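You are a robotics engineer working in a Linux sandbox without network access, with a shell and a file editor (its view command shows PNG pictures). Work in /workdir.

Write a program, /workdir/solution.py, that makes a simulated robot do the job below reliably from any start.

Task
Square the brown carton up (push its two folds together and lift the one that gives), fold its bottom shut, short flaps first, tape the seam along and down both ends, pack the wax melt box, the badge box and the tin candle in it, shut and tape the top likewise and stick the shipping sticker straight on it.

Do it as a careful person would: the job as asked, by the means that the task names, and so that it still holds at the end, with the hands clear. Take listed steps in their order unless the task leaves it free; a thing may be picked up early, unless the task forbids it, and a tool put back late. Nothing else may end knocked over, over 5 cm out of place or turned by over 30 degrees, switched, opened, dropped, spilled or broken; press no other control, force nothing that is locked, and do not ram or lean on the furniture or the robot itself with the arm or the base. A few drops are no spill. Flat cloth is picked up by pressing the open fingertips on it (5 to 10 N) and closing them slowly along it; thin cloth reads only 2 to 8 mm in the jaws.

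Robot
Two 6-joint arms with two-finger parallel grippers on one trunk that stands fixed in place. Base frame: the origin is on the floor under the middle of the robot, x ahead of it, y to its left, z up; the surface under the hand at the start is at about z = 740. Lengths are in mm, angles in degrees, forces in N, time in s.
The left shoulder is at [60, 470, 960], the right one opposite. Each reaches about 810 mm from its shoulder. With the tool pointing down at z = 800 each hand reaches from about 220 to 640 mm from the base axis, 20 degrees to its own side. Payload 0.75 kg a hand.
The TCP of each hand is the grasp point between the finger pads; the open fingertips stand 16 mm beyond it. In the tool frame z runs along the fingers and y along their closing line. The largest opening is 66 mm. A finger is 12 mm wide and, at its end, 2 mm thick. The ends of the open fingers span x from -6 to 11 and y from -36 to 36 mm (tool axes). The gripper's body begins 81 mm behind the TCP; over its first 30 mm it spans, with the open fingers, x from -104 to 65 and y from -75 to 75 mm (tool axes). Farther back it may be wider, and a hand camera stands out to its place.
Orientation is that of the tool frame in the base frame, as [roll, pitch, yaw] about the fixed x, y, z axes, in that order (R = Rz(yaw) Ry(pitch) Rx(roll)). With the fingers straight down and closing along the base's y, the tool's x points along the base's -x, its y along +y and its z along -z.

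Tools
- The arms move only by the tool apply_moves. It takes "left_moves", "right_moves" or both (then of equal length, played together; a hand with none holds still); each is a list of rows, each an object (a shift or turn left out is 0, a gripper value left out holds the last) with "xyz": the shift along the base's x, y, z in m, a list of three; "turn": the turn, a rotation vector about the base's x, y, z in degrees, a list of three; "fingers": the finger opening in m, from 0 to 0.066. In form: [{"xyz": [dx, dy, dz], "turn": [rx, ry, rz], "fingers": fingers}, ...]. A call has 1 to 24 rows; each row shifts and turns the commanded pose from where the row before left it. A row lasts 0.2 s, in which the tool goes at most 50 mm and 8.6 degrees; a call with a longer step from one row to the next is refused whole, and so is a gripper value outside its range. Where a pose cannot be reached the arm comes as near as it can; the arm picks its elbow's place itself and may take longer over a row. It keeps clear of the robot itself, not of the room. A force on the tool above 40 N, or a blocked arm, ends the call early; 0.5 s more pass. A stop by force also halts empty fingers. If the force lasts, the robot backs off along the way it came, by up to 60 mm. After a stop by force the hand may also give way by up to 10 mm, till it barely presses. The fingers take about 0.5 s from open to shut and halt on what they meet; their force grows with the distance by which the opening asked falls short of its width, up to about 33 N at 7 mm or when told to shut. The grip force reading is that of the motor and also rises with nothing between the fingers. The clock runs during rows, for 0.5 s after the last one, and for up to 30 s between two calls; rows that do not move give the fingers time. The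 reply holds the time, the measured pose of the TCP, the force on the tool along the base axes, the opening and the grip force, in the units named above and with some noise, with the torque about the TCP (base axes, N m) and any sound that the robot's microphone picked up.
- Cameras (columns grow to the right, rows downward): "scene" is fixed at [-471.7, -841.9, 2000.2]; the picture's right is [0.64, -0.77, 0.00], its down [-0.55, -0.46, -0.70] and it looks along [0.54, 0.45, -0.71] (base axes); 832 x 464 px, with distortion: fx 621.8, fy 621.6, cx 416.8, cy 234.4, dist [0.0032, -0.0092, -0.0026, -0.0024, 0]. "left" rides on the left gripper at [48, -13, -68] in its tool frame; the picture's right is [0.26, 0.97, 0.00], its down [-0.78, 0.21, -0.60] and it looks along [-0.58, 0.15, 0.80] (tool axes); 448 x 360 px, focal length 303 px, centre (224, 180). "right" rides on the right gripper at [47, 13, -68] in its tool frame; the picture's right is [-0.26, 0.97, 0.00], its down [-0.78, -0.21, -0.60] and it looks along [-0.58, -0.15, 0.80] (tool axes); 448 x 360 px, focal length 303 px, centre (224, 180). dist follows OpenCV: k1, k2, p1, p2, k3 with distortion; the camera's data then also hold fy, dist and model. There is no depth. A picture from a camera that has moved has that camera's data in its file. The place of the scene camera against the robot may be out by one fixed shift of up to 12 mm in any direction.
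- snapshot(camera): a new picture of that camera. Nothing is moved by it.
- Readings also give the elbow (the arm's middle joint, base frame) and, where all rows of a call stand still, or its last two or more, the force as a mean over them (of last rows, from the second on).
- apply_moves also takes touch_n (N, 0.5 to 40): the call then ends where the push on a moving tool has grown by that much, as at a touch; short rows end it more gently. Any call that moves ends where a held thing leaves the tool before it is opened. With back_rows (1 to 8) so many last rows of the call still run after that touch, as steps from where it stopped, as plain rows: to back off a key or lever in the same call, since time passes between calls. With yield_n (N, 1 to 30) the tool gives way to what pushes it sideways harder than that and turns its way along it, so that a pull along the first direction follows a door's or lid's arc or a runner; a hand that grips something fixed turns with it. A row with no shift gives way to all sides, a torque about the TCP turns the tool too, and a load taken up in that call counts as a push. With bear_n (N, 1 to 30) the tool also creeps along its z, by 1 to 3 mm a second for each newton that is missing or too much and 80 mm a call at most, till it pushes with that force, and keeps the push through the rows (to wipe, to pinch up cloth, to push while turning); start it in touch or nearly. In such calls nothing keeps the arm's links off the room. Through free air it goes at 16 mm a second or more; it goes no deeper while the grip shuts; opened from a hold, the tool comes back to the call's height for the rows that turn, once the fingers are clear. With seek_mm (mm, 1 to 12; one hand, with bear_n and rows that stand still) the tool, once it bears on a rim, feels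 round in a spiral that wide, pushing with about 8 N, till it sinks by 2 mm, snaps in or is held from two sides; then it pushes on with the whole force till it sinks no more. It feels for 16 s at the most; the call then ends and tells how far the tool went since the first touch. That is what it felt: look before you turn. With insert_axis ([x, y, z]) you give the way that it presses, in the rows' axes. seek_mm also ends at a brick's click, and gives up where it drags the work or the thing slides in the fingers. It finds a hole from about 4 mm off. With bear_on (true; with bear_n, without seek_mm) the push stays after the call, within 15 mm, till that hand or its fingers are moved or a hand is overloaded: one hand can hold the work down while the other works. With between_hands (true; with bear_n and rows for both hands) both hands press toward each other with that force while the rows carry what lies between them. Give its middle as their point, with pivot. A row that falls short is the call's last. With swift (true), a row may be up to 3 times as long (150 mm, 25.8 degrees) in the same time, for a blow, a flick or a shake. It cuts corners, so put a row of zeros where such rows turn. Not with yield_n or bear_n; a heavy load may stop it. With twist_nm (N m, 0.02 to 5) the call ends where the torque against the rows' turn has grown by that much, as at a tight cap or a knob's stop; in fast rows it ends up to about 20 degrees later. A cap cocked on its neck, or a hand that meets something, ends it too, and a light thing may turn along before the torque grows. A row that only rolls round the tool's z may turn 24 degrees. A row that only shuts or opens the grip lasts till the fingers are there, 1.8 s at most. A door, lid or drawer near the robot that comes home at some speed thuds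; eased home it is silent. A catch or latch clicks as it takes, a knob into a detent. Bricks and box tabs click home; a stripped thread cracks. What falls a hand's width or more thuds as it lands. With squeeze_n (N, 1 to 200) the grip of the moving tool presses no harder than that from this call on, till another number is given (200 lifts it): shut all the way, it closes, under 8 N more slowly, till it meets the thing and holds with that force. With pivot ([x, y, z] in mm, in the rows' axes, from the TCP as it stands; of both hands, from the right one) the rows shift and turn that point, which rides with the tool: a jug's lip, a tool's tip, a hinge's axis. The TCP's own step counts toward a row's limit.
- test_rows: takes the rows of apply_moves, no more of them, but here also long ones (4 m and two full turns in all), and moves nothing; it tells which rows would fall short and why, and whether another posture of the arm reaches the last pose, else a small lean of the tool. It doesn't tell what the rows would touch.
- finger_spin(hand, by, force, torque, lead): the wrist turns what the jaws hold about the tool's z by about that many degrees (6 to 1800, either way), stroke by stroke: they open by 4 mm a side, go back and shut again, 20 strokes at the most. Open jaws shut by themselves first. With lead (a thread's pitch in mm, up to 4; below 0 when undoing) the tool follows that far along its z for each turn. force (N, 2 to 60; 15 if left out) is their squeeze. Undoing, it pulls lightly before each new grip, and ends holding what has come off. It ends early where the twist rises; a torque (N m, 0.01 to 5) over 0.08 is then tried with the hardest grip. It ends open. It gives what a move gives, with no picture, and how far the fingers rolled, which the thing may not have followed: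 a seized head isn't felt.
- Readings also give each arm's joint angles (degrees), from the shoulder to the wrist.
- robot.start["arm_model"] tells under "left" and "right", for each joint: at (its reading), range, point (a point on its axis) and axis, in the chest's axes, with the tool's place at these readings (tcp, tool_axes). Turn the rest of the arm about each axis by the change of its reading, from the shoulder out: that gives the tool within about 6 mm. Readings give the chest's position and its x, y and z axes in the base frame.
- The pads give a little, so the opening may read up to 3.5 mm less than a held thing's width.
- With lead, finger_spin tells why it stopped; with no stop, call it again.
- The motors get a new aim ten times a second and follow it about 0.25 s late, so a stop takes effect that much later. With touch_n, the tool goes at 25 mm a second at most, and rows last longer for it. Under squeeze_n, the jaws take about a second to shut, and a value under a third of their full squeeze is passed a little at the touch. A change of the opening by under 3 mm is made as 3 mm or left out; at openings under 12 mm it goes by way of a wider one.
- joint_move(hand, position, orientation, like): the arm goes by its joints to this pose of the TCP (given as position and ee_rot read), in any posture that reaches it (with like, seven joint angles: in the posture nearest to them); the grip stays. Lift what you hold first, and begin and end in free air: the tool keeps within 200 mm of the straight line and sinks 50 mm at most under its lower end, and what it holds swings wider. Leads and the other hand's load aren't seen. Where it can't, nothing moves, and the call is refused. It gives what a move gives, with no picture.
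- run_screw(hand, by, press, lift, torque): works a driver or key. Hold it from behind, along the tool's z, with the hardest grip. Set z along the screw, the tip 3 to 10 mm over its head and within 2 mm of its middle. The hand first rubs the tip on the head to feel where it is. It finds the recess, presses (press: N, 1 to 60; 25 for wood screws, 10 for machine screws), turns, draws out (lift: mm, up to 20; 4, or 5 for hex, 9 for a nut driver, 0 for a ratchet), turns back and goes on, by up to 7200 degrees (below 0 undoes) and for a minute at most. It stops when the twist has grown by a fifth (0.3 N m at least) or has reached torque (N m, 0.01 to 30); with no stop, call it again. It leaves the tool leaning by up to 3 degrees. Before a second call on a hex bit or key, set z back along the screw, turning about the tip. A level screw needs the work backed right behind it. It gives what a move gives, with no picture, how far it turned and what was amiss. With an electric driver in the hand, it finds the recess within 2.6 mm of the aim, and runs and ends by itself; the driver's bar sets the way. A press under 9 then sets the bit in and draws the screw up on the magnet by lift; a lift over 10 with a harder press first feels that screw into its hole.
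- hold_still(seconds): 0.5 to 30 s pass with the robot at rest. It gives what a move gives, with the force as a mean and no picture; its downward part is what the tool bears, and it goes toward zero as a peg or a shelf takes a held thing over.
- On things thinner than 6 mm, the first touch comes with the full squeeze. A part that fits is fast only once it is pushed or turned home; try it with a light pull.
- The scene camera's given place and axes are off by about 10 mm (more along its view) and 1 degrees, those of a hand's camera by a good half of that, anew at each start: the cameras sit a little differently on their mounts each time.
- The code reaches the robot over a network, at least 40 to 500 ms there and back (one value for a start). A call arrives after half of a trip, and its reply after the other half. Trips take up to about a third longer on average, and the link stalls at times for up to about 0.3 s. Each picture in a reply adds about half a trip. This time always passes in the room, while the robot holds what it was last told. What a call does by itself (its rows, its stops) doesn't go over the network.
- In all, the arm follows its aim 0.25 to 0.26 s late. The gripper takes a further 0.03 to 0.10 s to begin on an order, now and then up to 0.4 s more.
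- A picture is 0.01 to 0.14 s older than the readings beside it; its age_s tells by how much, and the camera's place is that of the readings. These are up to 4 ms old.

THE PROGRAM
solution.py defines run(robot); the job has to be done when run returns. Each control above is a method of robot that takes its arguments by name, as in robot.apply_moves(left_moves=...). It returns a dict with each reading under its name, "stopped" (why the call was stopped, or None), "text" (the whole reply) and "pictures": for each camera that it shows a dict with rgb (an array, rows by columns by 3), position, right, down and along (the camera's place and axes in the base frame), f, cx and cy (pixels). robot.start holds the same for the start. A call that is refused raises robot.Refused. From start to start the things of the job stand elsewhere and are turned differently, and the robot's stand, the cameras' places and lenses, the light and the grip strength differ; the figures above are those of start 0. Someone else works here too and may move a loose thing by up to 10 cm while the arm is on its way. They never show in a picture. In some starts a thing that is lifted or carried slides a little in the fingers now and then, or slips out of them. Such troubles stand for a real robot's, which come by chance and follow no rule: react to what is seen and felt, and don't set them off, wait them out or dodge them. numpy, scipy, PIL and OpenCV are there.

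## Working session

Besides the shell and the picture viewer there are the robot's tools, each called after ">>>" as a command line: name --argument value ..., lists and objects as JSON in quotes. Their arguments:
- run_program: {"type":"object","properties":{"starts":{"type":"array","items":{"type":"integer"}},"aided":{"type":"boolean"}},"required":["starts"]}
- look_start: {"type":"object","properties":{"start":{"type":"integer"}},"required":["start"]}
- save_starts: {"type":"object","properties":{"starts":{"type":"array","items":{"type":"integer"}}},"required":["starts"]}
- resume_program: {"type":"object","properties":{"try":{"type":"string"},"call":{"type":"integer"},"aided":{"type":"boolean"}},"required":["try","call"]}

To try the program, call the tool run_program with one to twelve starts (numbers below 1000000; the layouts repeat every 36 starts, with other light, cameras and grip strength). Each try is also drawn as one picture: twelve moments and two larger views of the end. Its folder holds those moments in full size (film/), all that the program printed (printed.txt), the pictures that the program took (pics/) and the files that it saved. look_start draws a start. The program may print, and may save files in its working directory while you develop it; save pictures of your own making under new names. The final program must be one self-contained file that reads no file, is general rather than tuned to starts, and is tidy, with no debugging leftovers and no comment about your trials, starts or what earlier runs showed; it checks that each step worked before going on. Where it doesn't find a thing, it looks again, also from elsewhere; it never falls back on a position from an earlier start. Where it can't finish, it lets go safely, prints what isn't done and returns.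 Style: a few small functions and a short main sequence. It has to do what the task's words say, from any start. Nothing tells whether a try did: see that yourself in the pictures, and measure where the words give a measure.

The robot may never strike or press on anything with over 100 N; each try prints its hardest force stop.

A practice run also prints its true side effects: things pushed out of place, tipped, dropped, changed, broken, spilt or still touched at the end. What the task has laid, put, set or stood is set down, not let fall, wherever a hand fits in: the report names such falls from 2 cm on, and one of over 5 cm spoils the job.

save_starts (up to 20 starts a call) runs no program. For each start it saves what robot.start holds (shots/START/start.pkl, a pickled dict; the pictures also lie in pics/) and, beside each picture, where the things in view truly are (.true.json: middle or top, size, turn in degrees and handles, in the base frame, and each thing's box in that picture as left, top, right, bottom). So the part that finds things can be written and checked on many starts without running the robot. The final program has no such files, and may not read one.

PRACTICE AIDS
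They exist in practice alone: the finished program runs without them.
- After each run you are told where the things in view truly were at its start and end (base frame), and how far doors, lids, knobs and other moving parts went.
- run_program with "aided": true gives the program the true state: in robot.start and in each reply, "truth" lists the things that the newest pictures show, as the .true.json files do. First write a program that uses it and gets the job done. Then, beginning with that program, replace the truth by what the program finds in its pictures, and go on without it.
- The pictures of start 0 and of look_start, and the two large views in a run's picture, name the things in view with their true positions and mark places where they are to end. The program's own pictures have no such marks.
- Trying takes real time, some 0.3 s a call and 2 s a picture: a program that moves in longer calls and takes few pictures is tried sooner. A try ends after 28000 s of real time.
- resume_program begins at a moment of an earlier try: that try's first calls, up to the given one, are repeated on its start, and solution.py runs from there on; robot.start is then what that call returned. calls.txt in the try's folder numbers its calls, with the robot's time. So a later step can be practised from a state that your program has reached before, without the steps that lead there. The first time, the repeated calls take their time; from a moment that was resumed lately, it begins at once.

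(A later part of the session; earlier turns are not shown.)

```bash
cd /workdir; ls; ls src tools; wc -l src/*.py
```

```text
pics
runs
shots
solution.py
src
start0
tools
view
src:
p1_geometry.py
p2_arms.py
p3_vision.py
p4_things.py
p5_job.py
p6_goods.py
p7_carton.py
p8_tape.py
p8b_label.py
p9_main.py

tools:
base.py
base_old.py
bd
cal1.py
cal2.py
colstat.py
crop.py
dev.py
dry
e1.py
e10.py
e11.py
e12.py
e13.py
e14.py
e15.py
e16.py
e17.py
e18.py
e19.py
e2.py
e20.py
e21.py
e22.py
e23.py
e24.py
e25.py
e26.py
e27.py
e28.py
e29.py
e3.py
e30.py
e31.py
e32.py
e33.py
e34.py
e35.py
e36.py
e37.py
e38.py
e39.py
e4.py
e40.py
e41.py
e42.py
e43.py
e44.py
e45.py
e46.py
e47.py
e48.py
e49.py
e5.py
e50.py
e51.py
e52.py
e53.py
e54.py
e55.py
e6.py
e7.py
e8.py
e9.py
ed.py
fric.py
fric2.py
kfit.py
layouts.py
lg
mk
mk_h.py
mock.py
mock_extra.py
mock_far.py
mockall
o2.py
off.py
ortho.py
rl
sheet.py
show.py
st
tp.py
vis.py
why.py
x1.py
x10.py
x2.py
x3.py
x4.py
x5.py
x6.py
x7.py
x8.py
x9.py
  158 src/p1_geometry.py
  294 src/p2_arms.py
  117 src/p3_vision.py
  257 src/p4_things.py
  155 src/p5_job.py
  126 src/p6_goods.py
  240 src/p7_carton.py
  240 src/p8_tape.py
  125 src/p8b_label.py
   56 src/p9_main.py
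 1768 total
```

```bash
cd /workdir; cat src/p1_geometry.py src/p2_arms.py
```

```text
"""Erects, packs, tapes and labels the brown carton with two arms.

Lengths are in mm, angles in degrees and forces in N, all in the base frame.
"""
import itertools
from contextlib import suppress
from typing import NamedTuple

import cv2
import numpy as np
from scipy.ndimage import binary_fill_holes, map_coordinates
from scipy.optimize import least_squares
from scipy.sparse import coo_matrix
from scipy.sparse.csgraph import connected_components
from scipy.spatial import cKDTree
from scipy.spatial.transform import Rotation


class Trouble(Exception):
    """A step could not be done."""


# ---------------------------------------------------------------- geometry

def vec(*values):
    return np.array(values, float)


X, Y, UP = np.eye(3)
ZERO = np.zeros(3)
TABLE = 740.0
norm = np.linalg.norm


def unit(v):
    return np.asarray(v, float) / norm(v)


def sind(angle):
    return np.sin(np.radians(angle))


def cosd(angle):
    return np.cos(np.radians(angle))


def wrap(angle, period=360):
    return (angle + period / 2) % period - period / 2


def heading(angle):
    return vec(cosd(angle), sind(angle), 0)


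def slope(direction, angle):
    return direction * cosd(angle) + UP * sind(angle)


def bearing(v):
    return np.degrees(np.arctan2(v[1], v[0]))


def rotation(vector):
    return cv2.Rodrigues(np.radians(vector))[0]


def rotvec(R):
    return Rotation.from_matrix(R).as_rotvec(degrees=True)


def frame(z, x):
    """The axes with this z whose x is nearest to the given one."""
    z = unit(z)
    x = unit(x - z * (x @ z))
    return np.c_[x, np.cross(z, x), z]


def leaning(towards, angle):
    """The direction of downward fingers whose wrist leans towards one side."""
    return -towards * sind(angle) - UP * cosd(angle)


class Pose(NamedTuple):
    """A place and axes; for a hand, those of the point between its fingertips."""
    p: np.ndarray
    R: np.ndarray
    fingers: float = None
    push: np.ndarray = ZERO

    def moved(self, shift):
        return self._replace(p=self.p + shift)

    def opened(self, fingers):
        return self._replace(fingers=fingers)

    def pushing(self, push):
        return self._replace(push=push)

    def carry(self, local):
        return Pose(self.p + self.R @ local.p, self.R @ local.R)

    def inverse(self):
        return Pose(-self.R.T @ self.p, self.R.T)

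    def towards(self, other, part):
        R = rotation(part * rotvec(other.R @ self.R.T)) @ self.R
        return Pose(self.p + part * (other.p - self.p), R, other.fingers,
                    self.push + part * (other.push - self.push))

    def steps_to(self, other, shift, turn):
        need = max(norm(other.p - self.p) / shift, norm(rotvec(other.R @ self.R.T)) / turn,
                   norm(other.push - self.push) / 3)
        return max(1, int(np.ceil(need - 1e-6)))


def on_table(x, y, angle, height=0):
    return Pose(vec(x, y, TABLE + height), rotation(angle * UP))


def slab(corner, a, b, c):
    return corner + np.array(list(itertools.product((0, 1), repeat=3))) @ np.array([a, b, c])


def block(centre, size):
    return slab(centre - vec(*size) / 2, *np.diag(size))


def drum(centre, radius, height):
    return np.array([centre + radius * heading(a) + z * UP for a in range(0, 360, 18) for z in (-height / 2, height / 2)])


def placed(pose, parts):
    return [pose.p + part @ pose.R.T for part in parts]


def cloud(slabs):
    """Points that fill the slabs."""
    points = []
    for corners in slabs:
        edges = corners[[4, 2, 1]] - corners[0]
        blends = np.meshgrid(*[np.linspace(0, 1, int(norm(edge) / 9) + 2) for edge in edges])
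        points.append(corners[0] + np.reshape(blends, (3, -1)).T @ edges)
    return np.vstack(points)


def gap(obstacles, slabs):
    """How near the slabs come to the obstacles (a tree of points), up to 40 mm."""
    return min(obstacles.query(cloud(slabs), distance_upper_bound=40)[0].min(), 40)


def choose(options, score, enough):
    """The first option that scores enough, or else the best."""
    scored = []
    for option in options:
        scored.append((score(option), option))
        if scored[-1][0] >= enough:
            break
    return max(scored, key=lambda pair: pair[0])[1]

# ---------------------------------------------------------------- arms

LIMITS = vec([-175, 175], [-104, 70], [2, 178], [-175, 175], [-105, 126], [-175, 175])
STIFFNESS = vec(72, 380, 300, 30, 115, 30)  # of the joints, N m per radian
UPPER_ARM, FOREARM, HAND, TIP = vec(60, 0, 300), 300, 216, 16
OPEN = 66
HAND_PARTS = [slab(vec(-8, 33 * side, 0), 16 * X, 3 * side * Y, vec(0, 24 * side, -68)) for side in (1, -1)] + [
    block(vec(0, 0, -112), (36, 150, 30)), block(vec(-82, 0, -122), (44, 42, 36)),
    block(vec(56, 0, -90), (18, 30, 16)), block(vec(0, 0, -170), (50, 60, 90))]
ROBOT_FRONT = block(vec(166, 0, 792), (20, 1200, 102))


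class Arm:
    """One arm's kinematics, with its calibration and its joints' sag, play and give."""

    def __init__(self, name, side, home):
        self.name, self.side, self.home = name, side, home
        self.shoulder = vec(60, 470 * side, 960)
        self.offsets, self.shift = np.zeros(6), ZERO
        self.mount = self.finger_mask = None
        self.drop_load()

    def drop_load(self):
        self.tool, self.weight, self.centre = ZERO, 0, ZERO

    def forward(self, q):
        R = rotation(-self.side * q[0] * UP) @ rotation(q[1] * Y)
        p = self.shoulder + R @ UPPER_ARM
        R = R @ rotation(q[2] * Y)
        p = p + FOREARM * R[:, 2]
        R = R @ rotation(-self.side * q[3] * UP) @ rotation(q[4] * Y) @ rotation(-self.side * q[5] * UP)
        return Pose(p + HAND * R[:, 2], R)

    def inverse(self, pose):
        """The joint angles of both wrist postures, or none beyond reach."""
        wrist = pose.p - HAND * pose.R[:, 2] - self.shoulder
        upper, kink = norm(UPPER_ARM), np.arctan2(UPPER_ARM[0], UPPER_ARM[2])
        cosine = (wrist @ wrist - upper ** 2 - FOREARM ** 2) / (2 * upper * FOREARM)
        if abs(cosine) > 1:
            return []
        bend = np.arccos(cosine)
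        lift = (np.arctan2(norm(wrist[:2]), wrist[2])
                - np.arctan2(FOREARM * np.sin(bend), upper + FOREARM * cosine))
        swing, lift, bend = bearing(wrist), np.degrees(lift - kink), np.degrees(bend + kink)
        M = (rotation(swing * UP) @ rotation((lift + bend) * Y)).T @ pose.R
        first, last = bearing(M[:, 2]), bearing(M[2] * [-1, 1, 1])
        tilt = np.degrees(np.arccos(np.clip(M[2, 2], -1, 1)))
        signs = vec(-self.side, 1, 1, -self.side, 1, -self.side)
        return [wrap(signs * vec(swing, lift, bend, first + flip, sign * tilt, last + flip))
                for flip, sign in ((0, 1), (180, -1))]

    def true(self, q):
        return self.forward(q + self.offsets).moved(self.shift)

    def postures(self, pose):
        return [q - self.offsets for q in self.inverse(pose.moved(-self.shift))]

    def nearest(self, options, q):
        if not options:
            raise Trouble(f"a place is out of the {self.name} arm's reach")
        return min((q + wrap(option - q) for option in options), key=lambda option: abs(option - q).sum())

    def follow(self, path, q):
        """The ease of a path (how far the joints stay from their ends and from straight), and its last joint angles."""
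        ease = np.inf
        for a, b in zip(path[:1] + path, path):
            count = a.steps_to(b, 50, 12)
            for k in range(1, count + 1):
                options = self.postures(a.towards(b, k / count))
                if not options:
                    return -999, q
                q = self.nearest(options, q)
                ease = min(ease, (q - LIMITS[:, 0]).min(), (LIMITS[:, 1] - q).min(), abs(q[4]) - 8, q[2] - 25)
        return ease, q

    def way_home(self, pose, q):
        """The ease of the way home, the joint angles there, and the pose there: turned as it is, or more easily."""
        z = pose.R[:, 2]
        turns = (Rotation.align_vectors([aim], [z])[0].as_matrix() for aim in (z, -UP, z + .7 * X - .3 * UP))
        ends = (Pose(self.home, turn @ pose.R, OPEN) for turn in turns)
        return choose(((*self.follow([pose, end], q), end) for end in ends), lambda way: way[0], 12)

    def best_posture(self, path):
        """The ease of the path, from home and back there, and the joint angles to begin it with."""
        options = [(-999, None)]
        for q in self.postures(path[0]):
            ease, last = self.follow(path, q)
            if ease >= 0:
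                there, q, _ = self.way_home(path[0], q)
                ease = min(ease, there, self.way_home(path[-1], last)[0])
            options.append((ease, q))
        return max(options, key=lambda option: option[0])

    def easiest(self, paths):
        return choose(paths, lambda path: self.best_posture(path)[0], 10)

    def sag_and_play(self, q):
        pose = self.forward(q)
        reach = norm((pose.p - 116 * pose.R[:, 2] - self.shoulder)[:2]) / 1000
        return vec(0, 2.4 * reach, .4, 0, 0, 0), vec(.12, .33 + 1.05 * reach, .3, .2, .25, .12)

    def give(self, q, pose):
        """How far the joints give under the pose's push and the load's weight."""
        force = pose.push + self.weight * UP
        if not force.any():
            return 0
        torque = np.cross(pose.R @ self.tool, pose.push) + np.cross(pose.R @ self.centre, self.weight * UP)
        here = self.forward(q)
        nudged = [self.forward(q + .01 * joint) for joint in np.eye(6)]
        work = vec(*[force @ (n.p - here.p) + torque @ np.radians(rotvec(n.R @ here.R.T)) for n in nudged])
        return np.degrees(work / 1000 / np.radians(.01) / STIFFNESS)

    def read(self, reply):
        R = Rotation.from_euler("xyz", reply[self.name + "_ee_rot"], degrees=True).as_matrix()
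        tips = Pose(reply[self.name + "_position"] + TIP * R[:, 2], R)
        rough = np.delete(reply[self.name + "_joint angles"], 2)
        self.q = self.nearest(self.inverse(tips), rough) if rough[2] > 25 and abs(rough[4]) > 8 else rough
        self.pose = self.true(self.q)
        self.force = vec(*reply[self.name + "_contact_force"])
        self.torque = vec(*reply[self.name + "_ft_torque"])
        self.opening = reply[self.name + "_opening"]

    def settle(self, sent=None):
        """Takes the present pose as the goal, after a stop or a move by the joints."""
        self.goal, self.wanted, self.turned_at = self.pose, self.q, self.q
        self.way, self.travel, self.bias = np.zeros((3, 6))
        self.sent = sent or self.forward(self.q - self.sag_and_play(self.q)[0])

    def command(self, pose):
        """What must be sent for the hand to come to rest at the pose, with its push."""
        q = self.wanted = self.nearest(self.postures(pose), self.wanted)
        change = q - self.turned_at
        moves = abs(change) > .1
        self.travel = np.where(moves, self.travel * (np.sign(change) == self.way) + abs(change), self.travel)
        self.way = np.where(moves, np.sign(change), self.way)
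        self.turned_at = np.where(moves, q, self.turned_at)
        sag, play = self.sag_and_play(q)
        return self.forward(q - sag - self.bias + play * self.way + self.give(q, pose))

    def rows_to(self, target, count, fingers):
        tcp = [pose.p - TIP * pose.R[:, 2] for pose in (self.sent, target)]
        row = {"xyz": list((tcp[1] - tcp[0]) / count / 1000), "turn": list(rotvec(target.R @ self.sent.R.T) / count)}
        if fingers is not None:
            row["fingers"] = fingers / 1000
        self.sent = target
        return [row] * count

    def learn(self):
        """Corrects for what is left of the error after a move through free air."""
        error = self.q - self.wanted
        if abs(error).max() < 1.5:
            self.bias = np.clip(self.bias + .7 * error * (self.travel > .8), -.8, .8)

    @property
    def lag(self):
        return self.goal.p - self.pose.p


class Rig:
    """The robot: moves its arms along paths of poses and takes pictures."""

    def __init__(self, robot):
        self.robot, self.heard = robot, ""
        self.left = Arm("left", 1, vec(340, 220, 1030))
        self.right = Arm("right", -1, vec(360, -400, 1030))
        self.arms = (self.left, self.right)
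        self.scene_error, self.table_tones = np.zeros(6), {}
        self.take(robot.start)
        for arm in self.arms:
            arm.settle()
            picture = robot.start["pictures"][arm.name]
            arm.given_mount = arm.mount = arm.forward(arm.q).inverse().carry(camera_pose(picture))

    def take(self, reply):
        for arm in self.arms:
            arm.read(reply)
        self.heard += " ".join(line for line in reply["text"].split("\n") if line.startswith("heard"))

    def move(self, paths, step=40, turn=7, free=False, **options):
        """Plays equally long paths for one or both arms; it is trouble if they end early."""
        rows = {arm: [] for arm in paths}
        if not all(arm.postures(pose) for arm, path in paths.items() for pose in path):
            raise Trouble("a place is out of reach")
        for poses in zip(*paths.values()):
            count = max(arm.goal.steps_to(pose, step, turn) for arm, pose in zip(paths, poses))
            for k in range(1, count + 1):
                targets = [arm.command(arm.goal.towards(pose, k / count)) for arm, pose in zip(paths, poses)]
                split = max(arm.sent.steps_to(target, 46, 8.3) for arm, target in zip(paths, targets))
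                for arm, pose, target in zip(paths, poses, targets):
                    rows[arm] += arm.rows_to(target, split, pose.fingers)
            for arm, pose in zip(paths, poses):
                arm.goal = pose.opened(None)
        for first in range(0, max(map(len, rows.values())), 24):
            batch = {arm.name + "_moves": rows[arm][first:first + 24] for arm in rows}
            reply = self.robot.apply_moves(**batch, **options)
            self.take(reply)
            stop = reply["stopped"] or ("out of reach" if "out of reach" in reply["text"] else None)
            if stop:
                for arm in self.arms if "measured one" in reply["text"] else paths:
                    arm.settle()
                raise Trouble(f"a move was stopped: {stop}")
        if free:
            for arm in paths:
                arm.learn()

    def go(self, arm, *path, **options):
        self.move({arm: path}, **options)

    def grip(self, arm, fingers, **options):
        self.go(arm, *[arm.goal.opened(fingers)] * 5, **options)

    def take_hold(self, arm, width, squeeze=200):
        self.grip(arm, 0, squeeze_n=squeeze)
        self.check_hold(arm, width)

    def check_hold(self, arm, width):
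        if not width - 5 < arm.opening < max(width + 4, 13):
            raise Trouble(f"the {arm.name} hand has no proper hold")

    def wait(self, seconds):
        self.take(self.robot.hold_still(seconds=seconds))

    def jump(self, arm, q):
        """Goes by the joints, which is safe only high above the table; if need be with the wrist raised."""
        raised = [np.r_[0, -20, 100, arm.q[3:] + part * (q - arm.q)[3:]] for part in (0, .33, .67, 1)]
        for stops in ([q], raised + [q]):
            try:
                for stop in stops:
                    sent = arm.forward(stop - arm.sag_and_play(stop)[0])
                    angles = Rotation.from_matrix(sent.R).as_euler("xyz", degrees=True)
                    self.take(self.robot.joint_move(hand=arm.name, position=list(sent.p - TIP * sent.R[:, 2]),
                                                    orientation=list(angles), like=list(np.insert(stop, 2, 0))))
                    arm.settle(sent)
                return
            except self.robot.Refused:
                continue
        raise Trouble(f"the {arm.name} arm finds no way to its next posture")

    def enter(self, paths):
        """Takes the hands to the first poses of their paths, in postures that can follow them."""
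        for arm, path in paths.items():
            ease, q = arm.best_posture(path)
            if ease < 0:
                raise Trouble(f"the {arm.name} arm cannot follow its path")
            self.jump(arm, q)
        self.move({arm: path[:1] for arm, path in paths.items()}, free=True)

    def leave(self, *arms):
        self.move({arm: [arm.way_home(arm.goal, arm.q)[2]] * 3 for arm in arms})

    def strive(self, arm, *path, **options):
        """Goes on along the path whatever stops it on the way."""
        for pose in path:
            try:
                self.go(arm, pose, **options)
            except Trouble:
                arm.settle()

    def retrace(self, arm, path):
        """Goes back along the path to its first pose, to put down what the hand holds."""
        reached = np.argmin([norm(pose.p - arm.goal.p) for pose in path])
        self.strive(arm, *[pose.opened(None) for pose in path[reached::-1]], step=20, turn=5)

    def back_off(self, *arms):
        """Lets go and takes the hands home from wherever they are."""
        for arm in arms:
            arm.drop_load()
            if norm(arm.pose.p - arm.home) > 150:
                here = arm.pose.opened(min(arm.opening + 28, OPEN))
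                back = here.moved(-60 * here.R[:, 2])
                self.strive(arm, here, here, back, back.moved(40 * UP), step=20)
            self.strive(arm, *[arm.way_home(arm.pose, arm.q)[2]] * 2, step=25)

    def touch_table(self, arms):
        """Lowers the hands until each stalls under a growing force; gives their heights then."""
        seen, heights = {arm: [] for arm in arms}, {}
        for _ in range(25):
            self.move({arm: [arm.goal.moved(-UP)] for arm in arms if arm not in heights})
            for arm in set(arms) - set(heights):
                seen[arm].append((arm.pose.p[2], arm.force[2]))
                z, force = np.transpose(seen[arm])
                rise = force[-1] - np.median(force[:-2]) if len(z) > 2 else 0
                if rise > 14 or rise > 5.5 and z[-3] - z[-1] < .6:
                    heights[arm] = z[-1]
            if len(heights) == len(arms):
                return heights
        raise Trouble("the table is not where it should be")

    def view(self, arm=None):
        """A new picture from that arm's camera, or else from the scene camera."""
        name = arm.name if arm else "scene"
        return View(self, arm, self.robot.snapshot(camera=name)["pictures"][name])
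```

```bash
cd /workdir; cat src/p3_vision.py src/p4_things.py
```

```text
# ---------------------------------------------------------------- cameras

def camera_pose(picture):
    return Pose(vec(*picture["position"]), frame(vec(*picture["along"]), vec(*picture["right"])))


def nudge(pose, error):
    return pose.carry(Pose(error[:3], rotation(error[3:])))


class View:
    """A picture with the calibrated place of its camera."""

    def __init__(self, rig, arm, picture):
        self.rig, self.arm, self.q = rig, arm, arm.q if arm else None
        self.rgb, self.given = picture["rgb"], camera_pose(picture)
        self.focal = vec(picture["f"], picture.get("fy", picture["f"]))
        self.middle = vec(picture["cx"], picture["cy"]) - .5
        self.distortion = vec(*picture.get("dist", [0] * 5))
        self.layers = None
        self.place()

    def place(self):
        arm = self.arm
        self.camera = arm.true(self.q).carry(arm.mount) if arm else nudge(self.given, self.rig.scene_error)

    def project(self, points):
        local = (points - self.camera.p) @ self.camera.R
        x, y = np.moveaxis(local[..., :2] / np.maximum(local[..., 2:], 1), -1, 0)
        k1, k2, p1, p2, k3 = self.distortion
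        r = np.minimum(x * x + y * y, 1.5)
        bent = [x * k + 2 * p1 * x * y + p2 * (r + 2 * x * x), y * k + 2 * p2 * x * y + p1 * (r + 2 * y * y)]
        return self.middle + self.focal * np.stack(bent, -1)

    def local_rays(self, pixels):
        flat = cv2.undistortPoints(((pixels - self.middle) / self.focal).reshape(-1, 1, 2), np.eye(3), self.distortion)
        rays = np.c_[flat[:, 0], np.ones(len(flat))]
        return rays / norm(rays, axis=1)[:, None]


def features(view):
    grey = cv2.cvtColor(view.rgb, cv2.COLOR_RGB2GRAY)
    bright = cv2.blur(grey, (15, 15)) > .45 * np.percentile(grey, 85)
    finder = cv2.SIFT_create(1200, contrastThreshold=.02, enable_precise_upscale=True)
    keys, codes = finder.detectAndCompute(grey, np.uint8(bright))
    return np.array([key.pt for key in keys]).reshape(-1, 2), codes


def track_features(views):
    """Spots seen in three or more views (in two, if there are few): for each sighting its view, its spot and its ray."""
    found = [features(view) for view in views]
    first = np.cumsum([0] + [len(pixels) for pixels, _ in found])
    links = []
    for (i, (a, codes_a)), (j, (b, codes_b)) in itertools.combinations(enumerate(found), 2):
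        if min(len(a), len(b)) < 12:
            continue
        pairs = np.array([(m.queryIdx, m.trainIdx) for m, n in cv2.BFMatcher().knnMatch(codes_a, codes_b, 2)
                          if m.distance < .75 * n.distance and norm(a[m.queryIdx] - b[m.trainIdx]) > 3])
        if len(pairs) >= 12:
            agree = cv2.findHomography(a[pairs[:, 0]], b[pairs[:, 1]], cv2.RANSAC, 2)[1].ravel() > 0
            if agree.sum() >= 12:
                links += list(pairs[agree] + first[[i, j]])
    if not links:
        raise Trouble("the views have nothing in common")
    graph = coo_matrix((np.ones(len(links)), np.array(links).T), shape=(first[-1], first[-1]))
    spot = connected_components(graph, directed=False)[1]
    seen_in = np.repeat(np.arange(len(views)), np.diff(first))
    rays = np.vstack([view.local_rays(pixels) for view, (pixels, _) in zip(views, found) if len(pixels)])
    keep = np.bincount(spot)[spot] >= (3 if len(views) > 9 else 2)
    return seen_in[keep], np.unique(spot[keep], return_inverse=True)[1], rays[keep]


def triangulate(origins, rays, spot, weights):
    across = (np.eye(3) - rays[:, :, None] * rays[:, None]) * weights[:, None, None]
    left, right = np.zeros((spot.max() + 1, 3, 3)), np.zeros((spot.max() + 1, 3, 1))
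    np.add.at(left, spot, across)
    np.add.at(right, spot, across @ origins[:, :, None])
    return np.linalg.solve(left + 1e-9 * np.eye(3), right)[..., 0]


ARM_DOUBT = vec(1, .4, .4, 3, 2, 2, 8, 8, 8, 4, 4, 4, .5, .5, .5)  # joints, shoulder, camera mount
SCENE_DOUBT = vec(12, 12, 20, 1, 1, 1)


def calibrate(rig, views):
    """Finds the joint offsets and camera mounts that make all views agree; gives the spots seen."""
    seen_in, spot, local = track_features(views)
    doubt = np.r_[ARM_DOUBT, ARM_DOUBT, SCENE_DOUBT]
    weights = np.ones(len(spot))

    def misses(errors):
        for arm, error in zip(rig.arms, errors[:30].reshape(2, 15)):
            arm.offsets, arm.shift, arm.mount = error[:6], error[6:9], nudge(arm.given_mount, error[9:])
        rig.scene_error = errors[30:]
        for view in views:
            view.place()
        origins = np.array([view.camera.p for view in views])[seen_in]
        axes = np.array([view.camera.R for view in views])[seen_in]
        spots = triangulate(origins, np.einsum("nij,nj->ni", axes, local), spot, weights)
        sight = np.einsum("nji,nj->ni", axes, spots[spot] - origins)
        return 300 * (sight / norm(sight, axis=1)[:, None] - local)[:, :2], spots

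    def cost(errors):
        pixels = misses(errors)[0] * np.sqrt(weights)[:, None]
        at_work = [arm.true(q).p - arm.forward(q).p for arm in rig.arms for q in [vec(45, 25, 90, 0, 65, 45)]]
        return np.r_[pixels.ravel(), errors / doubt, np.ravel(at_work) / 2]

    errors = np.zeros(len(doubt))
    for tolerance in (6, 3, 1.5, 1, .7, .7, None):
        errors = least_squares(cost, errors, x_scale=doubt, max_nfev=4).x
        pixels, spots = misses(errors)
        if tolerance:
            weights = 1 / (1 + (norm(pixels, axis=1) / tolerance) ** 2) ** 2
    return spots[np.bincount(spot, weights) > 1]


# ---------------------------------------------------------------- finding things

COLOURS = {  # log(red / green) and log(green / blue), against those of the table
    "table": (0, 0), "white": (-.05, -.12), "wall": (-.2, -.08), "card": (.17, .23), "tape": (.38, .6),
    "red": (.95, .06), "yellow": (.18, .85), "pink": (.55, -.3), "rose": (.25, -.2), "teal": (-.55, -.14)}
TABLE_GRID = np.stack(np.meshgrid(np.arange(170., 700, 4), np.arange(-850., 460, 4), [TABLE], indexing="ij"), -1)[:, :, 0]


def tones(view):
    """For each pixel its two colour ratios and its brightness."""
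    r, g, b = np.moveaxis(np.log(cv2.GaussianBlur(view.rgb.astype("f4"), (0, 0), .6) + 4), -1, 0)
    return np.dstack([r - g, g - b, np.maximum(np.maximum(r, g), b)])


def sample(image, pixels, outside=0):
    return map_coordinates(image, [pixels[..., 1], pixels[..., 0]], order=1, cval=outside)


def table_tone(views):
    seen = np.vstack([np.stack([sample(layer, view.project(TABLE_GRID[::4, ::4])).ravel()
                                for layer in np.moveaxis(tones(view), -1, 0)], -1) for view in views])
    seen = seen[(seen[:, 2] > 0) & (abs(seen[:, 0] - .04) < .12) & (abs(seen[:, 1] - .11) < .12)]
    return np.median(seen[seen[:, 2] > np.percentile(seen[:, 2], 90) - .25], axis=0)


def paint(view):
    """How far each pixel belongs to each colour; 'dark' is the robot, or the feeder."""
    if view.layers is None:
        tone = tones(view) - view.rig.table_tones[view.arm]
        far = np.stack([norm(tone[..., :2] - colour, axis=-1) for colour in COLOURS.values()])
        share = np.exp((far.min(0) - far) / .06).astype("f4")
        view.layers = dict(zip(COLOURS, share / share.sum(0)))
        grey = view.layers["table"] + view.layers["white"] + view.layers["wall"]
        dark = np.clip((-.5 - .7 * (1 - grey) - tone[..., 2]) / .35, 0, 1).astype("f4")
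        view.layers = {name: layer * (1 - dark) for name, layer in view.layers.items()}
        view.layers.update(dark=dark, light=tone[..., 2], warmth=tone[..., 0] + tone[..., 1])
    return view.layers


def masks(view, colours):
    """Where the colours show, with the print on them filled in, and where the robot hides the view."""
    layers = paint(view)
    shown = sum(layers[name] for name in colours)
    hidden = np.float32(cv2.blur(layers["dark"], (3, 3)) > .45)
    if colours == ("dark",):
        return shown, 0 * hidden
    if colours == ("white",):
        shown = np.clip((shown + layers["wall"] - .25) / .35, 0, 1)
        return np.maximum(shown, binary_fill_holes(shown > .5)), view.arm.finger_mask if view.arm else hidden
    print_on_it = binary_fill_holes(shown > .5) & (layers["dark"] + layers["card"] < .5) * (colours[0] != "card")
    return np.maximum(shown, print_on_it), hidden


def outline(view, parts):
    """Marks along the parts' outer contour (as blends of two corners, with normals), and the area inside it."""
    height, width = view.rgb.shape[:2]
    inside, marks, first = np.zeros((height, width), np.uint8), [], 0
    for part in parts:
        corners = view.project(part)
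        hull = cv2.convexHull(corners.astype("f4"), returnPoints=False)[:, 0]
        cv2.fillConvexPoly(inside, np.int32(np.clip(corners[hull], -3000, 3000) * 16), 1, shift=4)
        for a, b in zip(hull, np.roll(hull, -1)):
            edge = corners[b] - corners[a]
            count = int(min(norm(edge) / 5 + .7, 60))
            marks += [(first + a, first + b, (k + .5) / count, *unit([edge[1], -edge[0]])) for k in range(count)]
        first += len(part)
    marks = np.reshape(marks, (-1, 5))
    beyond = mark_pixels(view, parts, marks) + 2.5 * marks[:, 3:]
    return marks[sample(inside, beyond, 1) == 0], inside


def mark_pixels(view, parts, marks):
    corners, blend = np.vstack(parts), marks[:, 2:3]
    return view.project(corners[marks[:, 0].astype(int)] * (1 - blend) + corners[marks[:, 1].astype(int)] * blend)


def find_edges(view, parts, shown, hidden, reach):
    """Searches across the contour for the colour's edge: the marks that found it, where, and how many could."""
    marks, inside = outline(view, parts)
    start, normals = mark_pixels(view, parts, marks), marks[:, 3:]
    reach = max(2, round(reach * view.focal[0] / norm(parts[0].mean(0) - view.camera.p)))
    steps = np.arange(-reach - 2, reach + 2.1, .5)
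    line = start[:, None] + steps[:, None] * normals[:, None]
    value, blocked = sample(shown, line), sample(hidden, line, 1) > .3
    blocked = blocked[:, :-8] | blocked[:, 4:-4] | blocked[:, 8:]
    drop = (value[:, :-8] - value[:, 8:] + value[:, 2:-6] - value[:, 6:-2]) * ~blocked
    best = np.argmax(drop * (1 - .3 * abs(steps[4:-4]) / reach), axis=1)
    near = drop ** 2 * (drop > 0) * (abs(np.arange(drop.shape[1]) - best[:, None]) <= 3)
    edge = start + normals * (near @ steps[4:-4] / (near.sum(1) + 1e-9))[:, None]
    found = drop[np.arange(len(drop)), best] > .8
    area = (inside > 0) & (hidden < .3)
    return marks[found], edge[found], ((~blocked[:, 2 * reach]).sum(), found.sum(), area.sum(), shown[area].sum())


def fit(shape, guess, doubt, views, colours, reaches=(20, 12, 7, 4, 2.5)):
    """The numbers that lay shape(numbers) on the colours' outline in all views, and how well it lies (0 to 1)."""
    layers = [masks(view, colours) for view in views]
    guess, doubt, errors = vec(*guess), vec(*doubt), np.zeros(len(guess))

    def misses(errors):
        parts = shape(guess + errors * doubt)
        off = np.concatenate([((mark_pixels(view, parts, marks) - edges) * marks[:, 3:]).sum(1)
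                              for view, (marks, edges, _) in zip(views, found)])
        scale = max(.7, reach / 5)
        return np.r_[np.sign(off) * scale * np.sqrt(np.log1p((off / scale) ** 2)), errors]

    for reach in reaches:
        parts = shape(guess + errors * doubt)
        found = [find_edges(view, parts, *pair, reach) for view, pair in zip(views, layers)]
        errors = least_squares(misses, errors, max_nfev=8).x
    could, did, area, filled = np.sum([counts for _, _, counts in found], axis=0)
    return guess + errors * doubt, did / (could + 10) * np.sqrt(filled / (area + 1))


def best_fit(shape, guesses, doubt, views, colours):
    rough = [fit(shape, guess, doubt, views, colours, (30, 20, 12, 5)) for guess in guesses]
    return fit(shape, max(rough, key=lambda result: result[1])[0], doubt, views, colours, (7, 4, 2.5))


def spot(views, colours, height, size):
    """The place over the table where most views show the colours; a sticker must also have dark around it."""
    def score(colours):
        votes, counts = 0, .5
        for view in views:
            shown, hidden = masks(view, colours)
            pixels = view.project(TABLE_GRID + height * UP)
            open_view = sample(hidden, pixels, 1) < .3
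            votes, counts = votes + open_view * sample(shown, pixels), counts + open_view
        return cv2.GaussianBlur(np.float32(votes / counts) ** 2, (0, 0), size / 12, borderType=cv2.BORDER_CONSTANT)

    total = score(colours) * (score(("dark",)) if colours == ("white",) else 1)
    return TABLE_GRID[np.unravel_index(np.argmax(total), total.shape)]


class Thing:
    """A rigid thing on the table, with the parts that show its colours on either face and those that take up room."""

    def __init__(self, name, colours, size, period=180, faces=None, solids=None):
        self.name, self.colours, self.size, self.period = name, colours, vec(*size), period
        self.solids = solids or [block(ZERO, size)]
        self.faces = faces or {0: self.solids}
        self.pose = None

    def lying(self, x, y, angle, roll=0):
        return on_table(x, y, angle, self.size[2] / 2).carry(Pose(ZERO, rotation(roll * X)))

    def locate(self, views):
        """Fits the thing where it was last seen and, if that is doubtful, anywhere; tells whether it was found."""
        def fit_from(guesses):
            return best_fit(lambda n: placed(self.lying(*n, roll), parts), guesses, (30, 30, 30), views, self.colours)

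        for roll, parts in self.faces.items():
            found = fit_from([(*self.pose.p[:2], bearing(self.pose.R[:, 0]))]) if self.pose else (None, 0)
            if found[1] < .6:
                mark = parts[0] @ rotation(roll * X).T
                centre = spot(views, self.colours, self.size[2] / 2 + mark[:, 2].max() - 5, self.size[1])
                angles = np.arange(self.period // 30) * 30 - self.period / 2
                guesses = [(*(centre - rotation(a * UP) @ mark.mean(0))[:2], a) for a in angles]
                found = max(found, fit_from(guesses), key=lambda result: result[1])
            if found[1] > .35:
                self.pose = self.lying(*found[0], roll)
                return True
        return False


BOARD = 3.5
HALF_LENGTH, HALF_WIDTH = 106.75, 76.75  # from the carton's middle to its flaps' hinges
LONG_HINGE, SHORT_HINGE, FLAP = 51, 47, 75


class Carton(NamedTuple):
    """The carton's state. Its flap angles are those of the upper end, counted inwards from upright."""
    x: float
    y: float
    angle: float
    skew: float = 90
    right: float = 0
    far: float = 0
    left: float = 0
    near: float = 0
    stance: str = "lying"  # then "inverted", then "upright"

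    @property
    def u(self):
        """Along the seam, towards the 'far' short flap."""
        return heading(self.angle)

    @property
    def w(self):
        """Across the seam, towards the 'left' long flap."""
        return heading(self.angle + 90)

    @property
    def pose(self):
        lying = self.stance == "lying"
        height = {"lying": 75 * sind(self.skew) + BOARD, "inverted": LONG_HINGE + FLAP,
                  "upright": LONG_HINGE + BOARD / 2}[self.stance]
        return Pose(vec(self.x, self.y, TABLE + height), rotation(self.angle * UP) @ rotation(90 * lying * X))

    def at(self, along, across, height):
        """A point given from the middle of the shut top, or of the table under the lying carton."""
        level = TABLE if self.stance == "lying" else self.pose.p[2] + LONG_HINGE + BOARD / 2
        return vec(self.x, self.y, level + height) + along * self.u + across * self.w

    def parts(self):
        slant = 75 * heading(self.skew)
        corners = [-105 * X - slant, 105 * X - slant, 105 * X + slant, -105 * X + slant]
        parts = []
        for k, upper in enumerate((self.right, self.far, self.left, self.near)):
            a, side = corners[k], corners[(k + 1) % 4] - corners[k]
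            along, hinge = unit(side), (LONG_HINGE, SHORT_HINGE)[k % 2]
            out = np.cross(along, UP)
            parts.append(slab(a - hinge * UP, side, 2 * hinge * UP, BOARD * out))
            for end, fold in ((UP, upper), (-UP, 90 * (self.stance == "upright"))):
                face = out * cosd(fold) + end * sind(fold)
                root = a + 3 * along + hinge * end + BOARD / 2 * (out - face)
                parts.append(slab(root, side - 6 * along, FLAP * (end * cosd(fold) - out * sind(fold)), BOARD * face))
        return placed(self.pose, parts)

    def put(self, place):
        return self._replace(x=place[0], y=place[1], angle=place[2])

    def squared(self, skew=88):
        """The lying carton with its floor where it is and another skew."""
        x, y, _ = self.at(75 * (cosd(skew) - cosd(self.skew)), 0, 0)
        return self._replace(x=x, y=y, skew=skew)

    def is_at(self, place, distance=10, turn=5):
        return np.hypot(self.x - place[0], self.y - place[1]) < distance and abs(wrap(self.angle - place[2])) < turn


def fit_carton(views, guesses):
    """The state that lies best on the pictures, starting from each guess, and how well it lies."""
    def refine(carton, reaches):
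        free = [carton.stance != "lying" and fold < (80, 60)[k % 2] for k, fold in enumerate(carton[4:8])]
        doubt = (25, 25, 15, 2 if carton.skew < 8 else 15, *np.where(free, 20, .01))
        numbers, quality = fit(lambda n: Carton(*n, carton.stance).parts(), carton[:8], doubt, views,
                               ("card", "tape"), reaches)
        return Carton(*numbers, carton.stance), quality

    fits = [refine(refine(guess, (30, 20, 12))[0], (7, 4, 2.5)) for guess in guesses]
    return max(fits, key=lambda result: result[1] + .04 * (result is fits[0]))


def find_flat_carton(views):
    """Its outline gives its place; the slots between the upper layer's flaps tell which fold is which."""
    x, y, _ = spot(views, ("card",), 5, 250)
    carton, quality = fit_carton(views, [Carton(x, y, angle, 2) for angle in range(-180, 0, 30)])

    def slot_light(candidate):
        across = np.r_[-115:-55:6, 60:120:6]
        lines = np.array([[candidate.at(along, b, 9) for b in across] for along in range(-36, -23)])
        return sum((lambda light: light.min() - np.median(light))(sample(paint(view)["light"], view.project(lines)).mean(1))
                   for view in views)

    return min(carton, carton._replace(angle=wrap(carton.angle + 180)), key=slot_light), quality
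```

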